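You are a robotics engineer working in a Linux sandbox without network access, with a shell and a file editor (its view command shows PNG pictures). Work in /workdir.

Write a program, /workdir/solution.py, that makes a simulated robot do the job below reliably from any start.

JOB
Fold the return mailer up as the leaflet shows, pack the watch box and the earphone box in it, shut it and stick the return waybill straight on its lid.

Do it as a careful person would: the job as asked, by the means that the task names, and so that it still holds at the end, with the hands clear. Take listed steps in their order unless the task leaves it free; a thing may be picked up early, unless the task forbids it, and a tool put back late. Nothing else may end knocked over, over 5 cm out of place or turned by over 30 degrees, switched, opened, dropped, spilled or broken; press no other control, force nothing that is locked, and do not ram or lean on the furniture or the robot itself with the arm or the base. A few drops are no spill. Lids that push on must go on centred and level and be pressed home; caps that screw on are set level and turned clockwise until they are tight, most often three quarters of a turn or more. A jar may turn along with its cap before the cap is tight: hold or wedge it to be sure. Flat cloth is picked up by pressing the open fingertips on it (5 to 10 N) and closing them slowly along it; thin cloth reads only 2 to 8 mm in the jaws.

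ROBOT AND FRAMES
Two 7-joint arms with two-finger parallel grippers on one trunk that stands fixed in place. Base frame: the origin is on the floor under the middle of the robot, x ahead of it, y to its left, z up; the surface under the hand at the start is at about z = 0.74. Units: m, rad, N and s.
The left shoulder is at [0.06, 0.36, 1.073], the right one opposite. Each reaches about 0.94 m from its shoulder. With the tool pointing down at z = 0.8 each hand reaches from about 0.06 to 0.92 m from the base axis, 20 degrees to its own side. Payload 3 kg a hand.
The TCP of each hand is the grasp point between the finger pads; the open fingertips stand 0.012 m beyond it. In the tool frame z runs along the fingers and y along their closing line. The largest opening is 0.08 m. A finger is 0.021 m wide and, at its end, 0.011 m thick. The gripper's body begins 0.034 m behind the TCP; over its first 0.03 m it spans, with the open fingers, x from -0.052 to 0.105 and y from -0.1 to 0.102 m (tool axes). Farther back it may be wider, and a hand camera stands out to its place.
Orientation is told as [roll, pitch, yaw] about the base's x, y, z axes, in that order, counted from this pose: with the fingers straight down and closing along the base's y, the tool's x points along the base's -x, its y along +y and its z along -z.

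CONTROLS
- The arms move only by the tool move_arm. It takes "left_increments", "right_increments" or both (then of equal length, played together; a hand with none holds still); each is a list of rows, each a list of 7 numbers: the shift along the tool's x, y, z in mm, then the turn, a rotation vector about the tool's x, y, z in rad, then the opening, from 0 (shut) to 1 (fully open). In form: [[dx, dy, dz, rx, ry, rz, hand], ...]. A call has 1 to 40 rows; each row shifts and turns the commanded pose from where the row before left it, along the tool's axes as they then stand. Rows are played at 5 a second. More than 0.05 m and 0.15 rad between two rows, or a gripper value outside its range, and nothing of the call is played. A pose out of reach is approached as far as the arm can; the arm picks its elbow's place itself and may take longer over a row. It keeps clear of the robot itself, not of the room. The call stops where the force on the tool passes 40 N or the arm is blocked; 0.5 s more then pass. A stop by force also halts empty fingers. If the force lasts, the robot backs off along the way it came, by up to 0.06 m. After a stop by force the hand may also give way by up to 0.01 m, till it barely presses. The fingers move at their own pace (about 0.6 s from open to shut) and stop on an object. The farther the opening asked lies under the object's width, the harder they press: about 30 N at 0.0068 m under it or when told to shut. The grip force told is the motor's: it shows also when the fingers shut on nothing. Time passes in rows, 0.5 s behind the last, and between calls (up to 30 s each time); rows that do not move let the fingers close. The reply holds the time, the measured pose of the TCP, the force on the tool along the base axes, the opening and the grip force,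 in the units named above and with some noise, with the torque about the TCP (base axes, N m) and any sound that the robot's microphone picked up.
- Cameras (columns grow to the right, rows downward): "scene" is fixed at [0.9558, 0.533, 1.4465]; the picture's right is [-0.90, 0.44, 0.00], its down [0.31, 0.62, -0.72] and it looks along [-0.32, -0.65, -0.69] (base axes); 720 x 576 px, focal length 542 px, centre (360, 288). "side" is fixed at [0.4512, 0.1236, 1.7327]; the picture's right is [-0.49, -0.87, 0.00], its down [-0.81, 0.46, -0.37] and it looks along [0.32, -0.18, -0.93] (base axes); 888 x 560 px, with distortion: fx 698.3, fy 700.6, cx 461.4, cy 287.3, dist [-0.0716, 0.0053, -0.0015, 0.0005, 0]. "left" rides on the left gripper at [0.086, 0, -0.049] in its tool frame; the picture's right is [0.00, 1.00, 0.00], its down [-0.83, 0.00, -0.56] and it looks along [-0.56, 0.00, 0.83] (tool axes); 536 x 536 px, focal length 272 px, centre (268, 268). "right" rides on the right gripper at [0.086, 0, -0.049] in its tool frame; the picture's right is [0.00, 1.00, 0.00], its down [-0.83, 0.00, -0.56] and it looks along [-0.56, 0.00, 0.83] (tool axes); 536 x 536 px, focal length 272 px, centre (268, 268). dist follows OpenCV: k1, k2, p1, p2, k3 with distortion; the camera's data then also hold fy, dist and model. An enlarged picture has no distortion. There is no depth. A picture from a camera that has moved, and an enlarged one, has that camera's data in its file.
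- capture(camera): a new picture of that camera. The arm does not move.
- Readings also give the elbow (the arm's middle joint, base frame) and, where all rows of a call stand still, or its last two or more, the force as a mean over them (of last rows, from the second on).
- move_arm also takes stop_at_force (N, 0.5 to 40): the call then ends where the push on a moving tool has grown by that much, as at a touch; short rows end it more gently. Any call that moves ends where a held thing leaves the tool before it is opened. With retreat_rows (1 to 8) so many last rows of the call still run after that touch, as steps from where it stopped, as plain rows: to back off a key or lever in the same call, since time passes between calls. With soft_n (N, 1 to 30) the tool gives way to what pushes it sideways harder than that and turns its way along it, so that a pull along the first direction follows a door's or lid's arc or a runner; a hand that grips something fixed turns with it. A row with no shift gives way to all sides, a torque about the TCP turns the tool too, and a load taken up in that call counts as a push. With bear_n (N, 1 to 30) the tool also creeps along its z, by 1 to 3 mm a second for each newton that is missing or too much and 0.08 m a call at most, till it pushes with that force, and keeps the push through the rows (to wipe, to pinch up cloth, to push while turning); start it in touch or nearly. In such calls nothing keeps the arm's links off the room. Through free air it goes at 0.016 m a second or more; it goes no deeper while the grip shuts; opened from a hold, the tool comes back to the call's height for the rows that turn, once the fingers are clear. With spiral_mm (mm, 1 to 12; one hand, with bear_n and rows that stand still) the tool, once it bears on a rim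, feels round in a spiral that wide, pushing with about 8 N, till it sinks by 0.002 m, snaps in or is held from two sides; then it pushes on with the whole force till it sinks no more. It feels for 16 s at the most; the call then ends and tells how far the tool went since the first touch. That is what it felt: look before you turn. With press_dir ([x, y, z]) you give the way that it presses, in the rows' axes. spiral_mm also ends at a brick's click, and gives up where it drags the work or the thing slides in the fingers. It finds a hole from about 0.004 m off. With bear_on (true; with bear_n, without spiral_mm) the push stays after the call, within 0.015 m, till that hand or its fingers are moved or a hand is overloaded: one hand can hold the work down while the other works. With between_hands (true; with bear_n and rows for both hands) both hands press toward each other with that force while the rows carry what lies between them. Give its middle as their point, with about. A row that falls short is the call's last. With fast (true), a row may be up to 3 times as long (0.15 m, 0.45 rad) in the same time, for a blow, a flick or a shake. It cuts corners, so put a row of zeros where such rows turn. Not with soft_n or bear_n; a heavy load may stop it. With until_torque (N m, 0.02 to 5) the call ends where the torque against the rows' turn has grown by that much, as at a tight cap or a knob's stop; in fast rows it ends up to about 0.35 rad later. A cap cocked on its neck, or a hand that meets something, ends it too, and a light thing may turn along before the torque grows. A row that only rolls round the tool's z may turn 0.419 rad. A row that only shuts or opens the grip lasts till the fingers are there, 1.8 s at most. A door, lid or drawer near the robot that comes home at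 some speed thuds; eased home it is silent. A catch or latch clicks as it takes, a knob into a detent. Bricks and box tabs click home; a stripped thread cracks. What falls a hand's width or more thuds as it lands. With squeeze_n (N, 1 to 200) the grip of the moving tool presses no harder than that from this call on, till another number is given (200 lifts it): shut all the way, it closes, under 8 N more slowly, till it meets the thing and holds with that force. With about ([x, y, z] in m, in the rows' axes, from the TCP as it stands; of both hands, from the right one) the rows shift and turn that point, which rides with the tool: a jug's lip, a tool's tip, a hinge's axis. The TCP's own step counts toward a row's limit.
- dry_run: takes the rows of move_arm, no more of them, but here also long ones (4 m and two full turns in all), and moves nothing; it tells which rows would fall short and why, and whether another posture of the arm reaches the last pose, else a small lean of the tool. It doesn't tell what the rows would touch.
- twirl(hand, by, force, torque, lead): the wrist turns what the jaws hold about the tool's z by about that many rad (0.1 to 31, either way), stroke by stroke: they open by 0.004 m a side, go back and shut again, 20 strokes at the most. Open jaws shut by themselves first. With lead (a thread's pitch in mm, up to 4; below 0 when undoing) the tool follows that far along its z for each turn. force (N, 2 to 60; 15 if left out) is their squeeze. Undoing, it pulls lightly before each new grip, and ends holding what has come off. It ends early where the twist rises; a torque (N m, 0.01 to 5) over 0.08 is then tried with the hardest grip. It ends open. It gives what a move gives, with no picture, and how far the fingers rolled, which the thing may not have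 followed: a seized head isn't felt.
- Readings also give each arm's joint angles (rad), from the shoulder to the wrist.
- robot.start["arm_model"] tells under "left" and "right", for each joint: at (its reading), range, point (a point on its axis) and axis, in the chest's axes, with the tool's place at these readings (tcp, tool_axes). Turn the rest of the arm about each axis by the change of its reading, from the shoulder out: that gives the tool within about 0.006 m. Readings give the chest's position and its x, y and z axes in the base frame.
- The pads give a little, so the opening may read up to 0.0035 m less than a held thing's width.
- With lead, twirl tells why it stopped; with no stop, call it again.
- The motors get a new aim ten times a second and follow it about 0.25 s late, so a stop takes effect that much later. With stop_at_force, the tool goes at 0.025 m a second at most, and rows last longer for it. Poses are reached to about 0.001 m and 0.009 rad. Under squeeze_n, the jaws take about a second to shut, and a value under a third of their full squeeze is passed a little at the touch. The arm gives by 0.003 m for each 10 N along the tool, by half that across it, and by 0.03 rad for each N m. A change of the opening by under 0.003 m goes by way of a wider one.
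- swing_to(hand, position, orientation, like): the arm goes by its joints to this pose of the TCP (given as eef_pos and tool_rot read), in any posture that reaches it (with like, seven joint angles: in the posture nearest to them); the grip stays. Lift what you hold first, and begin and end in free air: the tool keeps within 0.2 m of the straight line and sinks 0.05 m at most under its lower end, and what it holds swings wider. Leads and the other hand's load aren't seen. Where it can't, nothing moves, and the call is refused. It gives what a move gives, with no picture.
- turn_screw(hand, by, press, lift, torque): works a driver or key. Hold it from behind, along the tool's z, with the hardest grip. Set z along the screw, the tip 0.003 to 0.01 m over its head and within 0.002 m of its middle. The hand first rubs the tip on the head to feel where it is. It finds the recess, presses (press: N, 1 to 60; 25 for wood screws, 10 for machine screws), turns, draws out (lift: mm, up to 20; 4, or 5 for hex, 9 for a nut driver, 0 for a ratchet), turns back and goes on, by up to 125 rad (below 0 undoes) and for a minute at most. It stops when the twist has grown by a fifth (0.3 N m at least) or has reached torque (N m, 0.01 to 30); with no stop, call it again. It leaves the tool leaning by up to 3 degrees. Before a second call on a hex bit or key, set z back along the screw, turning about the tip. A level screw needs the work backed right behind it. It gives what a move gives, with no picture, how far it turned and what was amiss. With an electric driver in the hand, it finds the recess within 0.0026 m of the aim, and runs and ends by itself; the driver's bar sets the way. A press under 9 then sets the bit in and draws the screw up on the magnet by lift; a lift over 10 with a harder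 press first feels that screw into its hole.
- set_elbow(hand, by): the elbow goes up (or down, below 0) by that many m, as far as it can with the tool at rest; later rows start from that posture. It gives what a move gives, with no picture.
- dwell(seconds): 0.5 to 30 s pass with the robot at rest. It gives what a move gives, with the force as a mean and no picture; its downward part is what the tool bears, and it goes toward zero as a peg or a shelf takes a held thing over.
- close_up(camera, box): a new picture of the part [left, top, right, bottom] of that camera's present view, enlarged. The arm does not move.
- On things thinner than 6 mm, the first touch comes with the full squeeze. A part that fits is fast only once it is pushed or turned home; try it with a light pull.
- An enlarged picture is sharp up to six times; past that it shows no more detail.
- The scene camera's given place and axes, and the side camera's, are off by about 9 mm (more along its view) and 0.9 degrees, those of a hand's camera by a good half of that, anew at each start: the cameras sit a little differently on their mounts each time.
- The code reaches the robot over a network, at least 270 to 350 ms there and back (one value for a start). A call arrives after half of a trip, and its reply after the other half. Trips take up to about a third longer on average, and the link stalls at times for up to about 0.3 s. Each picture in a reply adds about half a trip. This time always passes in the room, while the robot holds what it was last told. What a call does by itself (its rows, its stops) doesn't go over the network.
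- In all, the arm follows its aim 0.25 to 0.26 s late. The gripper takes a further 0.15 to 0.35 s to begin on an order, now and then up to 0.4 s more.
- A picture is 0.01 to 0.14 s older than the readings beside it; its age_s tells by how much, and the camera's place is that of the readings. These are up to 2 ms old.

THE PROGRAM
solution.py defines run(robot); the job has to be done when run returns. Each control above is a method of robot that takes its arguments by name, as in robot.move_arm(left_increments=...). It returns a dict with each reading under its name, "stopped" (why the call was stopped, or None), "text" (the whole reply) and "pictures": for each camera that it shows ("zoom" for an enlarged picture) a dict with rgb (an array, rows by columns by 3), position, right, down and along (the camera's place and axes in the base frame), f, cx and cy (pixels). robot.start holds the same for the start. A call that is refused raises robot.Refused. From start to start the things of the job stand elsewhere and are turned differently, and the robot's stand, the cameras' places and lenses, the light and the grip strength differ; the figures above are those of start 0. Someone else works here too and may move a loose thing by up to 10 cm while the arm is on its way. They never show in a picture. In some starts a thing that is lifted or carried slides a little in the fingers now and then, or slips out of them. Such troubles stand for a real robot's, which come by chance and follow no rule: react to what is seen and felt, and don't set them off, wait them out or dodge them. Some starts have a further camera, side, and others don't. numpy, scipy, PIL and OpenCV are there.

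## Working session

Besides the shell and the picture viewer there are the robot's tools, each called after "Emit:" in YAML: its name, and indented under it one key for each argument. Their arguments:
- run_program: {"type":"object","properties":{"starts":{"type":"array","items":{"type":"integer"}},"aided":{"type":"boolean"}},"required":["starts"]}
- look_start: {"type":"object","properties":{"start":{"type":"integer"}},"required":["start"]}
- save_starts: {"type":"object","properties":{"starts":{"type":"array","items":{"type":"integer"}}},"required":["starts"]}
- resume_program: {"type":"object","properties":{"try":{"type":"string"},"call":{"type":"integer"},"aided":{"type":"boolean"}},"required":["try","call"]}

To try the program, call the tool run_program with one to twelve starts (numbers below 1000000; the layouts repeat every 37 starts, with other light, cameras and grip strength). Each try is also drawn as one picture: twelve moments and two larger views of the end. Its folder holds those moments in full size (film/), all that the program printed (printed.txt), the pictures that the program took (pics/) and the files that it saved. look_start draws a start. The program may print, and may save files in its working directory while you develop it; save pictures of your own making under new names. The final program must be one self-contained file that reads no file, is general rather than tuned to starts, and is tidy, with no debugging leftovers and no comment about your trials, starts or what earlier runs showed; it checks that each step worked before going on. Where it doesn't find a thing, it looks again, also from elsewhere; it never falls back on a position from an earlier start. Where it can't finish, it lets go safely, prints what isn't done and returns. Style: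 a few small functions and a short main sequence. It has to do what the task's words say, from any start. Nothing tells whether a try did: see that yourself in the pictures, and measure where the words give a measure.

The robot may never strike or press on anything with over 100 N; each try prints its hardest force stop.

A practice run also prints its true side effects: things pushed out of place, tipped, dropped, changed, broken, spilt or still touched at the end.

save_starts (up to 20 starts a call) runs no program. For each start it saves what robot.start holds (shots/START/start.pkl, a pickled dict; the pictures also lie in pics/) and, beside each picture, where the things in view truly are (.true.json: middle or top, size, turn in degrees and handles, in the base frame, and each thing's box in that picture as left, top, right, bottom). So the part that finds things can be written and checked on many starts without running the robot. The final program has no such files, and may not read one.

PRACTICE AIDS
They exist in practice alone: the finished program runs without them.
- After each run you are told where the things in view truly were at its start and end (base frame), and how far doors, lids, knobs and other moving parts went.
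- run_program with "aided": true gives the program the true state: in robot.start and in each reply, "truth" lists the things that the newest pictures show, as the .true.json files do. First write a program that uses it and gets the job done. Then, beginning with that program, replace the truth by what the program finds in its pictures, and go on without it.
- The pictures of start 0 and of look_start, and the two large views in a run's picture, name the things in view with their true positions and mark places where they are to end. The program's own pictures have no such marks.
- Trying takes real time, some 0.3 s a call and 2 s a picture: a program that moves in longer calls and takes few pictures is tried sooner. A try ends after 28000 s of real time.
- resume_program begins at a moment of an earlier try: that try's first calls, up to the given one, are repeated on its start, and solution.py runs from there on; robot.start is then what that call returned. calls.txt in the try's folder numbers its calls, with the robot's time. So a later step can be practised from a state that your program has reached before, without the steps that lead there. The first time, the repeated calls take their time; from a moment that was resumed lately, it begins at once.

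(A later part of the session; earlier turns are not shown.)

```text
truly, parts that move: return mailer right back ear turns from 90 (shut) to 0 (open) degrees: 0 at the start, -17.9 to 157.1 on the way, 89.6 at the end; return mailer right lid wing turns from 90 (shut) to 0 (open) degrees: 0 at the start, -1.3 to 172 on the way, 92 at the end; return mailer right wall top turns from 90 (shut) to 0 (open) degrees: 0 at the start, 0 to 94 on the way, 81.2 at the end; return mailer left inner wall turns from 90 (shut) to 0 (open) degrees: 0 at the start, 0 to 108.5 on the way, 96.6 at the end; return mailer right inner wall turns from 90 (shut) to 0 (open) degrees: 0 at the start, 0 to 110.1 on the way, 98.1 at the end; return mailer right outer wall turns from 90 (shut) to 0 (open) degrees: 0 at the start, 0 to 90.4 on the way, 89.6 at the end; return mailer left wall top turns from 90 (shut) to 0 (open) degrees: 0 at the start, -0.4 to 88.8 on the way, 82.7 at the end; return mailer left outer wall turns from 90 (shut) to 0 (open) degrees: 0 at the start, -2 to 90.4 on the way, 89.6 at the end
TROUBLE 1095s #428 the arm finds no way ['shut_lid:1271', 'approach:739', 'go:366', 'leap:346']

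start 16: the program ran to its end; ended at 1285 s after 546 calls; force stops 0; side effects: none; picture: runs/071_start16/film.png
truly, at the start (base frame, m): return mailer middle [0.551, -0.019, 0.741], turned -69.0 degrees; watch box middle [0.432, 0.28, 0.749], turned -87.0 degrees; return mailer inside top [0.554, -0.018, 0.743], turned -69.0 degrees; earphone box middle [0.663, 0.326, 0.749], turned -19.0 degrees; return waybill middle [0.483, -0.33, 0.815], turned -97.0 degrees; label feeder middle [0.515, -0.334, 0.777], turned -97.0 degrees; return mailer left inner wall middle [0.476, 0.171, 0.741], turned to 0.0 degrees (shut 90.0, open 0.0); return mailer left wall top middle [0.488, 0.139, 0.741], turned to 0.0 degrees (shut 90.0, open 0.0); return mailer right inner wall middle [0.625, -0.209, 0.741], turned to 0.0 degrees (shut 90.0, open 0.0); return mailer left outer wall middle [0.501, 0.106, 0.741], turned to 0.0 degrees (shut 90.0, open 0.0); return mailer right wall top middle [0.613, -0.178, 0.741], turned to 0.0 degrees (shut 90.0, open 0.0); return mailer right outer wall middle [0.6, -0.145, 0.741], turned to 0.0 degrees (shut 90.0, open 0.0); return mailer left back ear middle [0.589, 0.133, 0.741], turned to 0.0 degrees (shut 90.0, open 0.0); return mailer right front ear middle [0.512, -0.172, 0.741], turned to -0.0 degrees (shut 90.0, open 0.0); return mailer left front ear middle [0.419, 0.066, 0.741], turned to -0.0 degrees (shut 90.0, open 0.0); return mailer right back ear middle [0.682, -0.104, 0.741], turned to 0.0 degrees (shut 90.0, open 0.0)
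truly, at the end (base frame, m): return waybill middle [0.506, -0.052, 0.804], turned -90.0 degrees; label feeder middle [0.515, -0.334, 0.777], turned -97.0 degrees; lock lead middle [0.519, -0.484, 0.743]; barrel plug middle [0.634, -0.46, 0.746], turned -90.0 degrees; return mailer left wall top middle [0.508, 0.05, 0.805], turned to 82.5 degrees (shut 90.0, open 0.0); return mailer right wall top middle [0.499, -0.151, 0.805], turned to 80.9 degrees (shut 90.0, open 0.0); barrel plug middle [0.634, -0.507, 0.746], turned -90.0 degrees; return mailer left outer wall middle [0.508, 0.053, 0.773], turned to 89.6 degrees (shut 90.0, open 0.0); return mailer right outer wall middle [0.499, -0.154, 0.773], turned to 89.6 degrees (shut 90.0, open 0.0); return mailer left inner wall middle [0.508, 0.046, 0.774], turned to 96.8 degrees (shut 90.0, open 0.0); return mailer right lid wing middle [0.5, -0.143, 0.779], turned to 89.5 degrees (shut 90.0, open 0.0); return mailer right inner wall middle [0.5, -0.147, 0.775], turned to 98.4 degrees (shut 90.0, open 0.0); return mailer left lid wing middle [0.508, 0.037, 0.779], turned to 101.0 degrees (shut 90.0, open 0.0); barrel plug middle [0.634, -0.556, 0.746], turned -90.0 degrees; lock lead middle [0.519, -0.58, 0.743]; barrel plug middle [0.634, -0.603, 0.746], turned -90.0 degrees
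truly, parts that move: return mailer left inner wall turns from 90 (shut) to 0 (open) degrees: 0 at the start, 0 to 106.2 on the way, 96.8 at the end; return mailer left wall top turns from 90 (shut) to 0 (open) degrees: 0 at the start, -0.4 to 96.6 on the way, 82.5 at the end; return mailer right inner wall turns from 90 (shut) to 0 (open) degrees: 0 at the start, 0 to 110.5 on the way, 98.4 at the end; return mailer left outer wall turns from 90 (shut) to 0 (open) degrees: 0 at the start, -1.9 to 90.2 on the way, 89.6 at the end; return mailer right wall top turns from 90 (shut) to 0 (open) degrees: 0 at the start, 0 to 93.1 on the way, 80.9 at the end; return mailer right outer wall turns from 90 (shut) to 0 (open) degrees: 0 at the start, 0 to 90.1 on the way, 89.6 at the end; return mailer left back ear turns from 90 (shut) to 0 (open) degrees: 0 at the start, -18.5 to 151.4 on the way, 89.6 at the end; return mailer right front ear turns from 90 (shut) to 0 (open) degrees: -0 at the start, -0 to 89.7 on the way, 89.5 at the end

start 24: the program ran to its end; ended at 1353 s after 571 calls; force stops 0; side effects: none; picture: runs/071_start24/film.png
truly, at the start (base frame, m): return mailer middle [0.577, 0.038, 0.741], turned -70.0 degrees; watch box middle [0.59, 0.356, 0.749], turned 2.0 degrees; return mailer inside top [0.58, 0.04, 0.743], turned -70.0 degrees; earphone box middle [0.733, 0.341, 0.749], turned -106.0 degrees; return waybill middle [0.579, -0.307, 0.815], turned -71.0 degrees; return mailer left inner wall middle [0.507, 0.23, 0.741], turned to 0.0 degrees (shut 90.0, open 0.0); return mailer left wall top middle [0.519, 0.198, 0.741], turned to 0.0 degrees (shut 90.0, open 0.0); label feeder middle [0.609, -0.297, 0.777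], turned -71.0 degrees; return mailer left outer wall middle [0.531, 0.165, 0.741], turned to 0.0 degrees (shut 90.0, open 0.0); return mailer right inner wall middle [0.646, -0.154, 0.741], turned to 0.0 degrees (shut 90.0, open 0.0); return mailer right wall top middle [0.634, -0.121, 0.741], turned to 0.0 degrees (shut 90.0, open 0.0); return mailer left back ear middle [0.619, 0.189, 0.741], turned to 0.0 degrees (shut 90.0, open 0.0); return mailer right outer wall middle [0.623, -0.089, 0.741], turned to 0.0 degrees (shut 90.0, open 0.0); return mailer right front ear middle [0.534, -0.113, 0.741], turned to -0.0 degrees (shut 90.0, open 0.0); return mailer left front ear middle [0.447, 0.127, 0.741], turned to -0.0 degrees (shut 90.0, open 0.0); return mailer right back ear middle [0.706, -0.05, 0.741], turned to 0.0 degrees (shut 90.0, open 0.0)
truly, at the end (base frame, m): return waybill middle [0.513, 0.066, 0.804], turned -87.0 degrees; label feeder middle [0.609, -0.297, 0.777], turned -71.0 degrees; return mailer right wall top middle [0.511, -0.035, 0.805], turned to 81.4 degrees (shut 90.0, open 0.0); return mailer left wall top middle [0.51, 0.165, 0.805], turned to 81.7 degrees (shut 90.0, open 0.0); lock lead middle [0.569, -0.434, 0.743]; return mailer right outer wall middle [0.511, -0.038, 0.773], turned to 89.6 degrees (shut 90.0, open 0.0); return mailer left outer wall middle [0.51, 0.169, 0.773], turned to 89.6 degrees (shut 90.0, open 0.0); return mailer right lid wing middle [0.511, -0.027, 0.779], turned to 89.7 degrees (shut 90.0, open 0.0); return mailer right inner wall middle [0.511, -0.031, 0.775], turned to 97.9 degrees (shut 90.0, open 0.0); return mailer left inner wall middle [0.51, 0.162, 0.774], turned to 97.6 degrees (shut 90.0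, open 0.0); barrel plug middle [0.684, -0.41, 0.746], turned -90.0 degrees; barrel plug middle [0.684, -0.457, 0.746], turned -90.0 degrees; lock lead middle [0.569, -0.53, 0.743]; return mailer lid middle [0.511, 0.065, 0.802], turned to 91.0 degrees (shut 90.0, open 0.0); barrel plug middle [0.684, -0.506, 0.746], turned -90.0 degrees; return mailer back wall middle [0.572, 0.065, 0.773], turned to 91.2 degrees (shut 90.0, open 0.0)
truly, parts that move: return mailer left inner wall turns from 90 (shut) to 0 (open) degrees: 0 at the start, 0 to 110 on the way, 97.6 at the end; return mailer left wall top turns from 90 (shut) to 0 (open) degrees: 0 at the start, -0.4 to 98.6 on the way, 81.7 at the end; return mailer left outer wall turns from 90 (shut) to 0 (open) degrees: 0 at the start, -0.6 to 90.4 on the way, 89.6 at the end; return mailer right inner wall turns from 90 (shut) to 0 (open) degrees: 0 at the start, 0 to 110.6 on the way, 97.9 at the end; return mailer right wall top turns from 90 (shut) to 0 (open) degrees: 0 at the start, 0 to 96 on the way, 81.4 at the end; return mailer left back ear turns from 90 (shut) to 0 (open) degrees: 0 at the start, -24.8 to 152.4 on the way, 89.6 at the end; return mailer right outer wall turns from 90 (shut) to 0 (open) degrees: 0 at the start, 0 to 90.4 on the way, 89.6 at the end; return mailer right front ear turns from 90 (shut) to 0 (open) degrees: -0 at the start, -0 to 90 on the way, 89.5 at the end
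TROUBLE 159s #66 the arms cannot make this move ['raise_back_wall:971', 'carry:860', 'hold:849', 'approach:739', 'go:366', 'leap:347', 'move:250']
TROUBLE 1064s #427 the mailer has been moved ['fold_wing:1237', 'hold:849', 'approach:741']
TROUBLE 1095s #446 the mailer has been moved ['fold_wing:1237', 'hold:849', 'approach:741']

start 28: the program ran to its end; ended at 1362 s after 573 calls; force stops 0; side effects: none; picture: runs/071_start28/film.png
truly, at the start (base frame, m): return mailer middle [0.474, 0.011, 0.741], turned -96.0 degrees; watch box middle [0.45, 0.3, 0.749], turned 34.0 degrees; return mailer inside top [0.478, 0.011, 0.743], turned -96.0 degrees; earphone box middle [0.764, 0.292, 0.749], turned -32.0 degrees; return waybill middle [0.534, -0.35, 0.815], turned -92.0 degrees; return mailer right lid wing middle [0.645, -0.124, 0.741], turned to 0.0 degrees (shut 90.0, open 0.0); return mailer right back ear middle [0.551, -0.126, 0.741], turned to 0.0 degrees (shut 90.0, open 0.0); label feeder middle [0.566, -0.351, 0.777], turned -92.0 degrees; return mailer lid middle [0.657, -0.009, 0.741], turned to -0.0 degrees (shut 90.0, open 0.0); return mailer tuck flap middle [0.744, -0.019, 0.741], turned to -0.0 degrees (shut 90.0, open 0.0); return mailer back wall middle [0.566, 0.001, 0.741], turned to -0.0 degrees (shut 90.0, open 0.0); return mailer right wall top middle [0.455, -0.158, 0.741], turned to 0.0 degrees (shut 90.0, open 0.0); return mailer right outer wall middle [0.459, -0.123, 0.741], turned to 0.0 degrees (shut 90.0, open 0.0); return mailer left inner wall middle [0.496, 0.214, 0.741], turned to 0.0 degrees (shut 90.0, open 0.0); return mailer right inner wall middle [0.451, -0.192, 0.741], turned to 0.0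 degrees (shut 90.0, open 0.0); leaflet middle [0.903, -0.01, 0.873], turned -89.0 degrees
truly, at the end (base frame, m): return waybill middle [0.511, -0.036, 0.804], turned -91.0 degrees; label feeder middle [0.566, -0.351, 0.777], turned -92.0 degrees; return mailer left wall top middle [0.514, 0.062, 0.805], turned to 84.5 degrees (shut 90.0, open 0.0); return mailer right wall top middle [0.505, -0.138, 0.805], turned to 87.0 degrees (shut 90.0, open 0.0); lock lead middle [0.468, -0.484, 0.743]; return mailer left outer wall middle [0.515, 0.065, 0.773], turned to 89.6 degrees (shut 90.0, open 0.0); return mailer right outer wall middle [0.504, -0.141, 0.773], turned to 89.6 degrees (shut 90.0, open 0.0); return mailer left inner wall middle [0.514, 0.058, 0.774], turned to 94.8 degrees (shut 90.0, open 0.0); return mailer right lid wing middle [0.505, -0.13, 0.779], turned to 89.4 degrees (shut 90.0, open 0.0); return mailer right inner wall middle [0.505, -0.134, 0.774], turned to 92.3 degrees (shut 90.0, open 0.0); lock lead middle [0.468, -0.58, 0.743]; return mailer lid middle [0.51, -0.038, 0.802], turned to 91.1 degrees (shut 90.0, open 0.0); return mailer back wall middle [0.57, -0.041, 0.773], turned to 91.1 degrees (shut 90.0, open 0.0); barrel plug middle [0.584, -0.652, 0.746], turned -90.0 degrees; return mailer front wall middle [0.448, -0.035, 0.773], turned to 89.2 degrees (shut 90.0, open 0.0); return mailer tuck flap middle [0.451, -0.035, 0.772], turned to 88.5 degrees (shut 90.0, open 0.0)
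truly, parts that move: return mailer right lid wing turns from 90 (shut) to 0 (open) degrees: 0 at the start, -1.4 to 172 on the way, 89.4 at the end; return mailer right back ear turns from 90 (shut) to 0 (open) degrees: 0 at the start, -21.5 to 156.9 on the way, 89.6 at the end; return mailer lid turns from 90 (shut) to 0 (open) degrees: -0 at the start, -3.3 to 91.1 on the way, 91.1 at the end; return mailer tuck flap turns from 90 (shut) to 0 (open) degrees: -0 at the start, -0 to 110.2 on the way, 88.5 at the end; return mailer back wall turns from 90 (shut) to 0 (open) degrees: -0 at the start, -0 to 145.3 on the way, 91.1 at the end; return mailer right wall top turns from 90 (shut) to 0 (open) degrees: 0 at the start, 0 to 93.6 on the way, 87 at the end; return mailer right outer wall turns from 90 (shut) to 0 (open) degrees: 0 at the start, 0 to 90.4 on the way, 89.6 at the end; return mailer left inner wall turns from 90 (shut) to 0 (open) degrees: 0 at the start, 0 to 106.5 on the way, 94.8 at the end
TROUBLE 857s #335 the earphone box has been moved ['pack:1186', 'draw_nearer:1175', 'approach:741']

start 30: the program ran to its end; ended at 1179 s after 462 calls; force stops 0; side effects: none; picture: runs/071_start30/film.png
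truly, at the start (base frame, m): return mailer middle [0.452, -0.113, 0.741], turned -69.0 degrees; watch box middle [0.49, 0.206, 0.749], turned 11.0 degrees; return mailer inside top [0.456, -0.112, 0.743], turned -69.0 degrees; earphone box middle [0.669, 0.168, 0.749], turned -124.0 degrees; return waybill middle [0.599, -0.42, 0.815], turned -66.0 degrees; return mailer right outer wall middle [0.5, -0.239, 0.741], turned to 0.0 degrees (shut 90.0, open 0.0); return mailer right wall top middle [0.513, -0.272, 0.741], turned to 0.0 degrees (shut 90.0, open 0.0); return mailer right front ear middle [0.412, -0.265, 0.741], turned to -0.0 degrees (shut 90.0, open 0.0); return mailer right inner wall middle [0.525, -0.304, 0.741], turned to 0.0 degrees (shut 90.0, open 0.0); return mailer right back ear middle [0.583, -0.199, 0.741], turned to 0.0 degrees (shut 90.0, open 0.0); return mailer front wall middle [0.365, -0.147, 0.741], turned to 0.0 degrees (shut 90.0, open 0.0); return mailer back wall middle [0.539, -0.08, 0.741], turned to -0.0 degrees (shut 90.0, open 0.0); return mailer right lid wing middle [0.666, -0.154, 0.741], turned to 0.0 degrees (shut 90.0, open 0.0); label feeder middle [0.628, -0.407, 0.777], turned -66.0 degrees; return mailer lid middle [0.624, -0.047, 0.741], turned to -0.0 degrees (shut 90.0, open 0.0); return mailer left outer wall middle [0.403, 0.013, 0.741], turned to 0.0 degrees (shut 90.0, open 0.0)
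truly, at the end (base frame, m): return mailer middle [0.516, -0.096, 0.741], turned -90.0 degrees; return waybill middle [0.521, -0.098, 0.804], turned -92.0 degrees; label feeder middle [0.628, -0.407, 0.777], turned -66.0 degrees; barrel plug middle [0.584, -0.56, 0.746], turned -90.0 degrees; return mailer right wall top middle [0.515, -0.196, 0.805], turned to 81.0 degrees (shut 90.0, open 0.0); return mailer left wall top middle [0.517, 0.004, 0.805], turned to 84.1 degrees (shut 90.0, open 0.0); return mailer right outer wall middle [0.515, -0.2, 0.773], turned to 89.6 degrees (shut 90.0, open 0.0); return mailer left outer wall middle [0.517, 0.007, 0.773], turned to 89.6 degrees (shut 90.0, open 0.0); barrel plug middle [0.584, -0.607, 0.746], turned -90.0 degrees; return mailer right inner wall middle [0.515, -0.193, 0.775], turned to 98.3 degrees (shut 90.0, open 0.0); lock lead middle [0.468, -0.584, 0.743]; return mailer left inner wall middle [0.517, 0.0, 0.774], turned to 95.2 degrees (shut 90.0, open 0.0); barrel plug middle [0.584, -0.656, 0.746], turned -90.0 degrees; return mailer lid middle [0.516, -0.096, 0.802], turned to 91.1 degrees (shut 90.0, open 0.0); lock lead middle [0.468, -0.68, 0.743]; barrel plug middle [0.584, -0.703, 0.746], turned -90.0 degrees
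truly, parts that move: return mailer right outer wall turns from 90 (shut) to 0 (open) degrees: 0 at the start, 0 to 90.4 on the way, 89.6 at the end; return mailer right wall top turns from 90 (shut) to 0 (open) degrees: 0 at the start, 0 to 97.9 on the way, 81 at the end; return mailer right front ear turns from 90 (shut) to 0 (open) degrees: -0 at the start, -0.2 to 90 on the way, 89.5 at the end; return mailer right inner wall turns from 90 (shut) to 0 (open) degrees: 0 at the start, 0 to 109.8 on the way, 98.3 at the end; return mailer right back ear turns from 90 (shut) to 0 (open) degrees: 0 at the start, -23.1 to 157.9 on the way, 89.6 at the end; return mailer front wall turns from 90 (shut) to 0 (open) degrees: 0 at the start, 0 to 88.9 on the way, 88.9 at the end; return mailer back wall turns from 90 (shut) to 0 (open) degrees: -0 at the start, -0 to 145.9 on the way, 91.1 at the end; return mailer right lid wing turns from 90 (shut) to 0 (open) degrees: 0 at the start, -1.4 to 172 on the way, 90.9 at the end

start 32: the program ran to its end; ended at 1314 s after 551 calls; force stops 0; side effects: none; picture: runs/071_start32/film.png
truly, at the start (base frame, m): return mailer middle [0.431, -0.061, 0.741], turned -110.0 degrees; watch box middle [0.681, 0.118, 0.749], turned 169.0 degrees; return mailer inside top [0.435, -0.062, 0.743], turned -110.0 degrees; earphone box middle [0.645, 0.223, 0.749], turned 8.0 degrees; return waybill middle [0.502, -0.434, 0.815], turned -74.0 degrees; return mailer right lid wing middle [0.567, -0.231, 0.741], turned to 0.0 degrees (shut 90.0, open 0.0); label feeder middle [0.533, -0.425, 0.777], turned -74.0 degrees; return mailer left back ear middle [0.56, 0.029, 0.741], turned to 0.0 degrees (shut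 90.0, open 0.0); return mailer left inner wall middle [0.499, 0.132, 0.741], turned to 0.0 degrees (shut 90.0, open 0.0); return mailer right back ear middle [0.475, -0.211, 0.741], turned to 0.0 degrees (shut 90.0, open 0.0); return mailer tuck flap middle [0.687, -0.152, 0.741], turned to -0.0 degrees (shut 90.0, open 0.0); return mailer lid middle [0.605, -0.122, 0.741], turned to -0.0 degrees (shut 90.0, open 0.0); return mailer left wall top middle [0.488, 0.099, 0.741], turned to 0.0 degrees (shut 90.0, open 0.0); return mailer left lid wing middle [0.644, -0.014, 0.741], turned to 0.0 degrees (shut 90.0, open 0.0); return mailer left outer wall middle [0.476, 0.067, 0.741], turned to 0.0 degrees (shut 90.0, open 0.0); leaflet middle [0.866, -0.045, 0.873], turned -91.0 degrees
truly, at the end (base frame, m): return waybill middle [0.471, -0.126, 0.804], turned -93.0 degrees; label feeder middle [0.533, -0.425, 0.777], turned -74.0 degrees; barrel plug middle [0.534, -0.56, 0.746], turned -90.0 degrees; return mailer right wall top middle [0.468, -0.226, 0.805], turned to 83.1 degrees (shut 90.0, open 0.0); return mailer left wall top middle [0.468, -0.026, 0.805], turned to 79.4 degrees (shut 90.0, open 0.0); barrel plug middle [0.534, -0.607, 0.746], turned -90.0 degrees; lock lead middle [0.419, -0.584, 0.743]; return mailer right outer wall middle [0.468, -0.23, 0.773], turned to 89.6 degrees (shut 90.0, open 0.0); return mailer left outer wall middle [0.468, -0.023, 0.773], turned to 89.7 degrees (shut 90.0, open 0.0); return mailer right inner wall middle [0.468, -0.223, 0.774], turned to 96.2 degrees (shut 90.0, open 0.0); return mailer left inner wall middle [0.468, -0.03, 0.775], turned to 99.9 degrees (shut 90.0, open 0.0); return mailer right lid wing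 middle [0.468, -0.218, 0.779], turned to 91.4 degrees (shut 90.0, open 0.0); barrel plug middle [0.534, -0.656, 0.746], turned -90.0 degrees; barrel plug middle [0.534, -0.703, 0.746], turned -90.0 degrees; lock lead middle [0.419, -0.68, 0.743]; return mailer lid middle [0.468, -0.126, 0.802], turned to 91.1 degrees (shut 90.0, open 0.0)
truly, parts that move: return mailer right lid wing turns from 90 (shut) to 0 (open) degrees: 0 at the start, -1.4 to 172 on the way, 91.4 at the end; return mailer left back ear turns from 90 (shut) to 0 (open) degrees: 0 at the start, -22.6 to 152.7 on the way, 89.5 at the end; return mailer left inner wall turns from 90 (shut) to 0 (open) degrees: 0 at the start, 0 to 109.9 on the way, 99.9 at the end; return mailer right back ear turns from 90 (shut) to 0 (open) degrees: 0 at the start, -22.6 to 156.6 on the way, 89.6 at the end; return mailer tuck flap turns from 90 (shut) to 0 (open) degrees: -0 at the start, -0 to 111.6 on the way, 88.5 at the end; return mailer lid turns from 90 (shut) to 0 (open) degrees: -0 at the start, -3.1 to 91.1 on the way, 91.1 at the end; return mailer left wall top turns from 90 (shut) to 0 (open) degrees: 0 at the start, -0.4 to 87 on the way, 79.4 at the end; return mailer left lid wing turns from 90 (shut) to 0 (open) degrees: 0 at the start, -0.7 to 172 on the way, 102.7 at the end

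start 36: the program ran to its end; ended at 1258 s after 532 calls; force stops 0; side effects: none; picture: runs/071_start36/film.png
truly, at the start (base frame, m): return mailer middle [0.475, -0.079, 0.741], turned -95.0 degrees; watch box middle [0.448, 0.201, 0.749], turned 17.0 degrees; return mailer inside top [0.479, -0.079, 0.743], turned -95.0 degrees; earphone box middle [0.77, 0.131, 0.749], turned -93.0 degrees; return waybill middle [0.485, -0.436, 0.815], turned -104.0 degrees; label feeder middle [0.516, -0.444, 0.777], turned -104.0 degrees; return mailer right inner wall middle [0.456, -0.282, 0.741], turned to 0.0 degrees (shut 90.0, open 0.0); return mailer right wall top middle [0.459, -0.248, 0.741], turned to 0.0 degrees (shut 90.0, open 0.0); return mailer right back ear middle [0.554, -0.214, 0.741], turned to 0.0 degrees (shut 90.0, open 0.0); return mailer right outer wall middle [0.462, -0.213, 0.741], turned to 0.0 degrees (shut 90.0, open 0.0); return mailer right lid wing middle [0.649, -0.211, 0.741], turned to 0.0 degrees (shut 90.0, open 0.0); return mailer left back ear middle [0.578, 0.039, 0.741], turned to 0.0 degrees (shut 90.0, open 0.0); return mailer left lid wing middle [0.67, 0.019, 0.741], turned to 0.0 degrees (shut 90.0, open 0.0); return mailer right front ear middle [0.372, -0.197, 0.741], turned to -0.0 degrees (shut 90.0, open 0.0); return mailer left inner wall middle [0.494, 0.124, 0.741], turned to 0.0 degrees (shut 90.0, open 0.0); return mailer left wall top middle [0.491, 0.09, 0.741], turned to 0.0 degrees (shut 90.0, open 0.0)
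truly, at the end (base frame, m): return mailer middle [0.502, -0.111, 0.741], turned -91.0 degrees; return waybill middle [0.505, -0.109, 0.804], turned -89.0 degrees; label feeder middle [0.516, -0.444, 0.777], turned -104.0 degrees; barrel plug middle [0.584, -0.56, 0.746], turned -90.0 degrees; return mailer right wall top middle [0.499, -0.211, 0.805], turned to 81.6 degrees (shut 90.0, open 0.0); return mailer left wall top middle [0.504, -0.01, 0.805], turned to 80.0 degrees (shut 90.0, open 0.0); lock lead middle [0.468, -0.584, 0.743]; barrel plug middle [0.584, -0.607, 0.746], turned -90.0 degrees; return mailer right outer wall middle [0.499, -0.214, 0.773], turned to 89.6 degrees (shut 90.0, open 0.0); return mailer left outer wall middle [0.504, -0.007, 0.773], turned to 89.6 degrees (shut 90.0, open 0.0); return mailer right inner wall middle [0.499, -0.207, 0.774], turned to 97.7 degrees (shut 90.0, open 0.0); return mailer right lid wing middle [0.5, -0.202, 0.779], turned to 91.7 degrees (shut 90.0, open 0.0); return mailer left inner wall middle [0.504, -0.014, 0.775], turned to 99.2 degrees (shut 90.0, open 0.0); barrel plug middle [0.584, -0.656, 0.746], turned -90.0 degrees; lock lead middle [0.468, -0.68, 0.743]; barrel plug middle [0.584, -0.703, 0.746], turned -90.0 degrees
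truly, parts that move: return mailer right inner wall turns from 90 (shut) to 0 (open) degrees: 0 at the start, 0 to 110.6 on the way, 97.7 at the end; return mailer right wall top turns from 90 (shut) to 0 (open) degrees: 0 at the start, 0 to 94.2 on the way, 81.6 at the end; return mailer right back ear turns from 90 (shut) to 0 (open) degrees: 0 at the start, -19.7 to 156.5 on the way, 89.6 at the end; return mailer right outer wall turns from 90 (shut) to 0 (open) degrees: 0 at the start, 0 to 90 on the way, 89.6 at the end; return mailer right lid wing turns from 90 (shut) to 0 (open) degrees: 0 at the start, -1.4 to 172 on the way, 91.7 at the end; return mailer left back ear turns from 90 (shut) to 0 (open) degrees: 0 at the start, -19.7 to 150.2 on the way, 89.6 at the end; return mailer left lid wing turns from 90 (shut) to 0 (open) degrees: 0 at the start, -0.6 to 172 on the way, 102.7 at the end; return mailer right front ear turns from 90 (shut) to 0 (open) degrees: -0 at the start, -0.5 to 89.6 on the way, 89.5 at the end

start 71: the program ran to its end; ended at 1461 s after 611 calls; force stops 0; side effects: none; picture: runs/071_start71/film.png
truly, at the start (base frame, m): return mailer middle [0.414, -0.026, 0.741], turned -120.0 degrees; watch box middle [0.412, 0.25, 0.749], turned 174.0 degrees; return mailer inside top [0.418, -0.028, 0.743], turned -120.0 degrees; earphone box middle [0.7, 0.208, 0.749], turned -99.0 degrees; return waybill middle [0.403, -0.361, 0.815], turned -100.0 degrees; return mailer right lid wing middle [0.517, -0.219, 0.741], turned to 0.0 degrees (shut 90.0, open 0.0); return mailer lid middle [0.574, -0.119, 0.741], turned to -0.0 degrees (shut 90.0, open 0.0); return mailer back wall middle [0.495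, -0.073, 0.741], turned to -0.0 degrees (shut 90.0, open 0.0); return mailer tuck flap middle [0.65, -0.163, 0.741], turned to -0.0 degrees (shut 90.0, open 0.0); return mailer right back ear middle [0.43, -0.183, 0.741], turned to 0.0 degrees (shut 90.0, open 0.0); return mailer left inner wall middle [0.517, 0.15, 0.741], turned to 0.0 degrees (shut 90.0, open 0.0); return mailer left lid wing middle [0.633, -0.02, 0.741], turned to 0.0 degrees (shut 90.0, open 0.0); label feeder middle [0.434, -0.366, 0.777], turned -100.0 degrees; return mailer left wall top middle [0.499, 0.121, 0.741], turned to 0.0 degrees (shut 90.0, open 0.0); return mailer left front ear middle [0.399, 0.13, 0.741], turned to -0.0 degrees (shut 90.0, open 0.0); return mailer right outer wall middle [0.346, -0.143, 0.741], turned to 0.0 degrees (shut 90.0, open 0.0)
truly, at the end (base frame, m): return waybill middle [0.47, 0.016, 0.804], turned -91.0 degrees; label feeder middle [0.434, -0.366, 0.777], turned -100.0 degrees; return mailer left wall top middle [0.472, 0.116, 0.805], turned to 82.0 degrees (shut 90.0, open 0.0); return mailer right wall top middle [0.463, -0.084, 0.805], turned to 82.2 degrees (shut 90.0, open 0.0); return mailer left outer wall middle [0.472, 0.119, 0.773], turned to 89.6 degrees (shut 90.0, open 0.0); return mailer right outer wall middle [0.463, -0.088, 0.773], turned to 89.6 degrees (shut 90.0, open 0.0); return mailer left inner wall middle [0.472, 0.112, 0.774], turned to 97.3 degrees (shut 90.0, open 0.0); return mailer right inner wall middle [0.463, -0.081, 0.774], turned to 97.0 degrees (shut 90.0, open 0.0); barrel plug middle [0.534, -0.51, 0.746], turned -90.0 degrees; barrel plug middle [0.534, -0.557, 0.746], turned -90.0 degrees; lock lead middle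 [0.419, -0.534, 0.743]; return mailer lid middle [0.468, 0.016, 0.802], turned to 91.0 degrees (shut 90.0, open 0.0); return mailer back wall middle [0.528, 0.013, 0.773], turned to 91.2 degrees (shut 90.0, open 0.0); barrel plug middle [0.534, -0.606, 0.746], turned -90.0 degrees; return mailer tuck flap middle [0.409, 0.019, 0.772], turned to 88.5 degrees (shut 90.0, open 0.0); return mailer front wall middle [0.405, 0.019, 0.773], turned to 88.3 degrees (shut 90.0, open 0.0)
truly, parts that move: return mailer right lid wing turns from 90 (shut) to 0 (open) degrees: 0 at the start, -1.4 to 172 on the way, 90.3 at the end; return mailer lid turns from 90 (shut) to 0 (open) degrees: -0 at the start, -3.3 to 91 on the way, 91 at the end; return mailer back wall turns from 90 (shut) to 0 (open) degrees: -0 at the start, -0 to 147.2 on the way, 91.2 at the end; return mailer tuck flap turns from 90 (shut) to 0 (open) degrees: -0 at the start, -0 to 113.8 on the way, 88.5 at the end; return mailer right back ear turns from 90 (shut) to 0 (open) degrees: 0 at the start, -26.7 to 158.9 on the way, 89.5 at the end; return mailer left inner wall turns from 90 (shut) to 0 (open) degrees: 0 at the start, 0 to 109.9 on the way, 97.3 at the end; return mailer left lid wing turns from 90 (shut) to 0 (open) degrees: 0 at the start, -1 to 172 on the way, 101.2 at the end; return mailer left wall top turns from 90 (shut) to 0 (open) degrees: 0 at the start, -0.4 to 99 on the way, 82 at the end
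TROUBLE 1183s #479 the mailer has been moved ['fold_wing:1237', 'hold:849', 'approach:741']

start 43: the program ran to its end; ended at 1251 s after 501 calls; force stops 0; side effects: none; picture: runs/071_start43/film.png
truly, at the start (base frame, m): return mailer middle [0.508, -0.124, 0.741], turned -117.0 degrees; watch box middle [0.621, 0.161, 0.749], turned -16.0 degrees; return mailer inside top [0.511, -0.126, 0.743], turned -117.0 degrees; earphone box middle [0.773, 0.002, 0.749], turned 39.0 degrees; return waybill middle [0.509, -0.471, 0.815], turned -108.0 degrees; return mailer left inner wall middle [0.599, 0.058, 0.741], turned to 0.0 degrees (shut 90.0, open 0.0); return mailer left wall top middle [0.584, 0.027, 0.741], turned to 0.0 degrees (shut 90.0, open 0.0); return mailer left outer wall middle [0.568, -0.004, 0.741], turned to 0.0 degrees (shut 90.0, open 0.0); return mailer left front ear middle [0.483, 0.031, 0.741], turned to -0.0 degrees (shut 90.0, open 0.0); return mailer right back ear middle [0.533, -0.279, 0.741], turned to 0.0 degrees (shut 90.0, open 0.0); return mailer right wall top middle [0.432, -0.276, 0.741], turned to 0.0 degrees (shut 90.0, open 0.0); return mailer right outer wall middle [0.447, -0.245, 0.741], turned to 0.0 degrees (shut 90.0, open 0.0); return mailer left back ear middle [0.647, -0.052, 0.741], turned to 0.0 degrees (shut 90.0, open 0.0); return mailer right inner wall middle [0.416, -0.307, 0.741], turned to 0.0 degrees (shut 90.0, open 0.0); label feeder middle [0.54, -0.481, 0.777], turned -108.0 degrees; return mailer right lid wing middle [0.622, -0.311, 0.741], turned to 0.0 degrees (shut 90.0, open 0.0)
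truly, at the end (base frame, m): return waybill middle [0.513, -0.113, 0.804], turned -91.0 degrees; label feeder middle [0.54, -0.481, 0.777], turned -108.0 degrees; return mailer left wall top middle [0.506, -0.013, 0.805], turned to 80.3 degrees (shut 90.0, open 0.0); return mailer right wall top middle [0.508, -0.213, 0.805], turned to 82.6 degrees (shut 90.0, open 0.0); return mailer left outer wall middle [0.506, -0.009, 0.773], turned to 89.6 degrees (shut 90.0, open 0.0); return mailer right outer wall middle [0.508, -0.216, 0.773], turned to 89.6 degrees (shut 90.0, open 0.0); return mailer left inner wall middle [0.506, -0.016, 0.775], turned to 98.9 degrees (shut 90.0, open 0.0); return mailer right inner wall middle [0.508, -0.209, 0.774], turned to 96.6 degrees (shut 90.0, open 0.0); barrel plug middle [0.634, -0.61, 0.746], turned -90.0 degrees; lock lead middle [0.519, -0.634, 0.743]; return mailer lid middle [0.507, -0.113, 0.802], turned to 91.1 degrees (shut 90.0, open 0.0); barrel plug middle [0.634, -0.706, 0.746], turned -90.0 degrees; return mailer back wall middle [0.568, -0.112, 0.773], turned to 91.1 degrees (shut 90.0, open 0.0); lock lead middle [0.519, -0.73, 0.743]; return mailer tuck flap middle [0.448, -0.113, 0.772], turned to 88.4 degrees (shut 90.0, open 0.0); return mailer front wall middle [0.445, -0.113, 0.773], turned to 89.0 degrees (shut 90.0, open 0.0)
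truly, parts that move: return mailer left inner wall turns from 90 (shut) to 0 (open) degrees: 0 at the start, 0 to 110.6 on the way, 98.9 at the end; return mailer left wall top turns from 90 (shut) to 0 (open) degrees: 0 at the start, -0.3 to 91.5 on the way, 80.3 at the end; return mailer left outer wall turns from 90 (shut) to 0 (open) degrees: 0 at the start, -1.9 to 90.4 on the way, 89.6 at the end; return mailer left front ear turns from 90 (shut) to 0 (open) degrees: -0 at the start, -0 to 90 on the way, 89.5 at the end; return mailer right back ear turns from 90 (shut) to 0 (open) degrees: 0 at the start, -17.2 to 159.3 on the way, 89.6 at the end; return mailer right wall top turns from 90 (shut) to 0 (open) degrees: 0 at the start, 0 to 96.1 on the way, 82.6 at the end; return mailer right outer wall turns from 90 (shut) to 0 (open) degrees: 0 at the start, 0 to 90.3 on the way, 89.6 at the end; return mailer left back ear turns from 90 (shut) to 0 (open) degrees: 0 at the start, -17.2 to 151.6 on the way, 89.6 at the end

start 72: the program ran to its end; ended at 1276 s after 512 calls; force stops 1, the hardest at 51 N; side effects: none; picture: runs/071_start72/film.png
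truly, at the start (base frame, m): return mailer middle [0.608, -0.071, 0.741], turned -123.0 degrees; watch box middle [0.52, 0.157, 0.749], turned 90.0 degrees; return mailer inside top [0.611, -0.073, 0.743], turned -123.0 degrees; earphone box middle [0.75, 0.181, 0.749], turned 14.0 degrees; return waybill middle [0.726, -0.466, 0.815], turned -113.0 degrees; return mailer left inner wall middle [0.718, 0.101, 0.741], turned to 0.0 degrees (shut 90.0, open 0.0); return mailer left front ear middle [0.599, 0.086, 0.741], turned to -0.0 degrees (shut 90.0, open 0.0); return mailer left wall top middle [0.699, 0.072, 0.741], turned to 0.0 degrees (shut 90.0, open 0.0); return mailer left outer wall middle [0.68, 0.043, 0.741], turned to 0.0 degrees (shut 90.0, open 0.0); return mailer right wall top middle [0.516, -0.214, 0.741], turned to 0.0 degrees (shut 90.0, open 0.0); return mailer right inner wall middle [0.498, -0.243, 0.741], turned to 0.0 degrees (shut 90.0, open 0.0); return mailer right outer wall middle [0.535, -0.185, 0.741], turned to 0.0 degrees (shut 90.0, open 0.0); return mailer right front ear middle [0.462, -0.129, 0.741], turned to -0.0 degrees (shut 90.0, open 0.0); return mailer right back ear middle [0.616, -0.228, 0.741], turned to 0.0 degrees (shut 90.0, open 0.0); return mailer left back ear middle [0.754, -0.013, 0.741], turned to 0.0 degrees (shut 90.0, open 0.0); return mailer front wall middle [0.529, -0.021, 0.741], turned to 0.0 degrees (shut 90.0, open 0.0)
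truly, at the end (base frame, m): return waybill middle [0.501, -0.116, 0.804], turned -88.0 degrees; return mailer left wall top middle [0.501, -0.016, 0.805], turned to 81.3 degrees (shut 90.0, open 0.0); return mailer right wall top middle [0.502, -0.216, 0.805], turned to 88.3 degrees (shut 90.0, open 0.0); return mailer left outer wall middle [0.501, -0.012, 0.773], turned to 89.6 degrees (shut 90.0, open 0.0); return mailer right outer wall middle [0.502, -0.219, 0.773], turned to 89.6 degrees (shut 90.0, open 0.0); label feeder middle [0.755, -0.479, 0.777], turned -113.0 degrees; return mailer left inner wall middle [0.501, -0.019, 0.775], turned to 98.0 degrees (shut 90.0, open 0.0); return mailer right inner wall middle [0.502, -0.212, 0.774], turned to 91.1 degrees (shut 90.0, open 0.0); lock lead middle [0.569, -0.634, 0.743]; barrel plug middle [0.684, -0.61, 0.746], turned -90.0 degrees; barrel plug middle [0.684, -0.657, 0.746], turned -90.0 degrees; return mailer lid middle [0.502, -0.116, 0.802], turned to 91.2 degrees (shut 90.0, open 0.0); return mailer back wall middle [0.562, -0.115, 0.773], turned to 91.0 degrees (shut 90.0, open 0.0); lock lead middle [0.569, -0.73, 0.743]; barrel plug middle [0.684, -0.706, 0.746], turned -90.0 degrees; return mailer tuck flap middle [0.442, -0.116, 0.772], turned to 88.3 degrees (shut 90.0, open 0.0)
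truly, parts that move: return mailer left inner wall turns from 90 (shut) to 0 (open) degrees: 0 at the start, 0 to 110.9 on the way, 98 at the end; return mailer left front ear turns from 90 (shut) to 0 (open) degrees: -0 at the start, -1.3 to 90 on the way, 89.5 at the end; return mailer left wall top turns from 90 (shut) to 0 (open) degrees: 0 at the start, -0.3 to 88.2 on the way, 81.3 at the end; return mailer left outer wall turns from 90 (shut) to 0 (open) degrees: 0 at the start, -1.9 to 90.4 on the way, 89.6 at the end; return mailer right wall top turns from 90 (shut) to 0 (open) degrees: 0 at the start, 0 to 95.3 on the way, 88.3 at the end; return mailer right inner wall turns from 90 (shut) to 0 (open) degrees: 0 at the start, 0 to 108.7 on the way, 91.1 at the end; return mailer right outer wall turns from 90 (shut) to 0 (open) degrees: 0 at the start, 0 to 90.4 on the way, 89.6 at the end; return mailer right front ear turns from 90 (shut) to 0 (open) degrees: -0 at the start, -0 to 90 on the way, 89.5 at the end
TROUBLE 100s #39 stopped in row 5 (right hand): the force on the tool passed its limit at 51 N (the readings are from after the stop); the commanded p
```

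```bash
cd /workdir && ls && wc -l src/* && cat mk && ls runs | tail -30
```

```text
bak
dev
mk
pics
runs
shots
solution.py
src
start0
   94 src/a_base.py
  280 src/b_robot.py
  324 src/c_see.py
  189 src/d_job.py
  249 src/e_fold.py
  233 src/f_shut.py
   53 src/m.py
  107 src/z_dev.py
 1529 total
#!/usr/bin/env python3
"""mk [cheat=1] [stop='name'] [troubles=6] [resume=run:call]"""
import sys,glob,pickle,base64,subprocess
o=dict(a.split('=',1) for a in sys.argv[1:]); W='/workdir/'
s=''.join(open(f).read() for f in sorted(glob.glob(W+'src/[a-y]_*.py'))+[W+'src/m.py',W+'src/z_dev.py'])
r='None'
if 'resume' in o:
    run,n=o['resume'].split(':'); st=pickle.load(open(glob.glob(W+f'runs/{run}/dev.pkl')[0],'rb'))['states'][int(n)]; st['n']=int(n); print('resume at',st['step'])
    r=f"pickle.loads(base64.b64decode({base64.b64encode(pickle.dumps(st))!r}))"
s+=f"CHEAT, STOP_AT, MAX_TROUBLES, RESUME = {int(o.get('cheat',0))}, {o.get('stop')!r}, {int(o.get('troubles',99))}, {r}\n_run, run = run, dev_run\n"
if 'probe' in o: s+=open(o['probe']).read()
open(W+'solution.py','w').write(s); subprocess.run([sys.executable,'-c','import solution'],cwd=W)
067_start35
067_start5
067_start7
067_start9
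068_start0
069_start0
070_start0
070_start1
070_start11
070_start12
070_start2
070_start20
070_start21
070_start3
070_start31
070_start34
070_start35
070_start6
071_start15
071_start16
071_start24
071_start28
071_start30
071_start32
071_start36
071_start4
071_start43
071_start71
071_start72
071_start8
```

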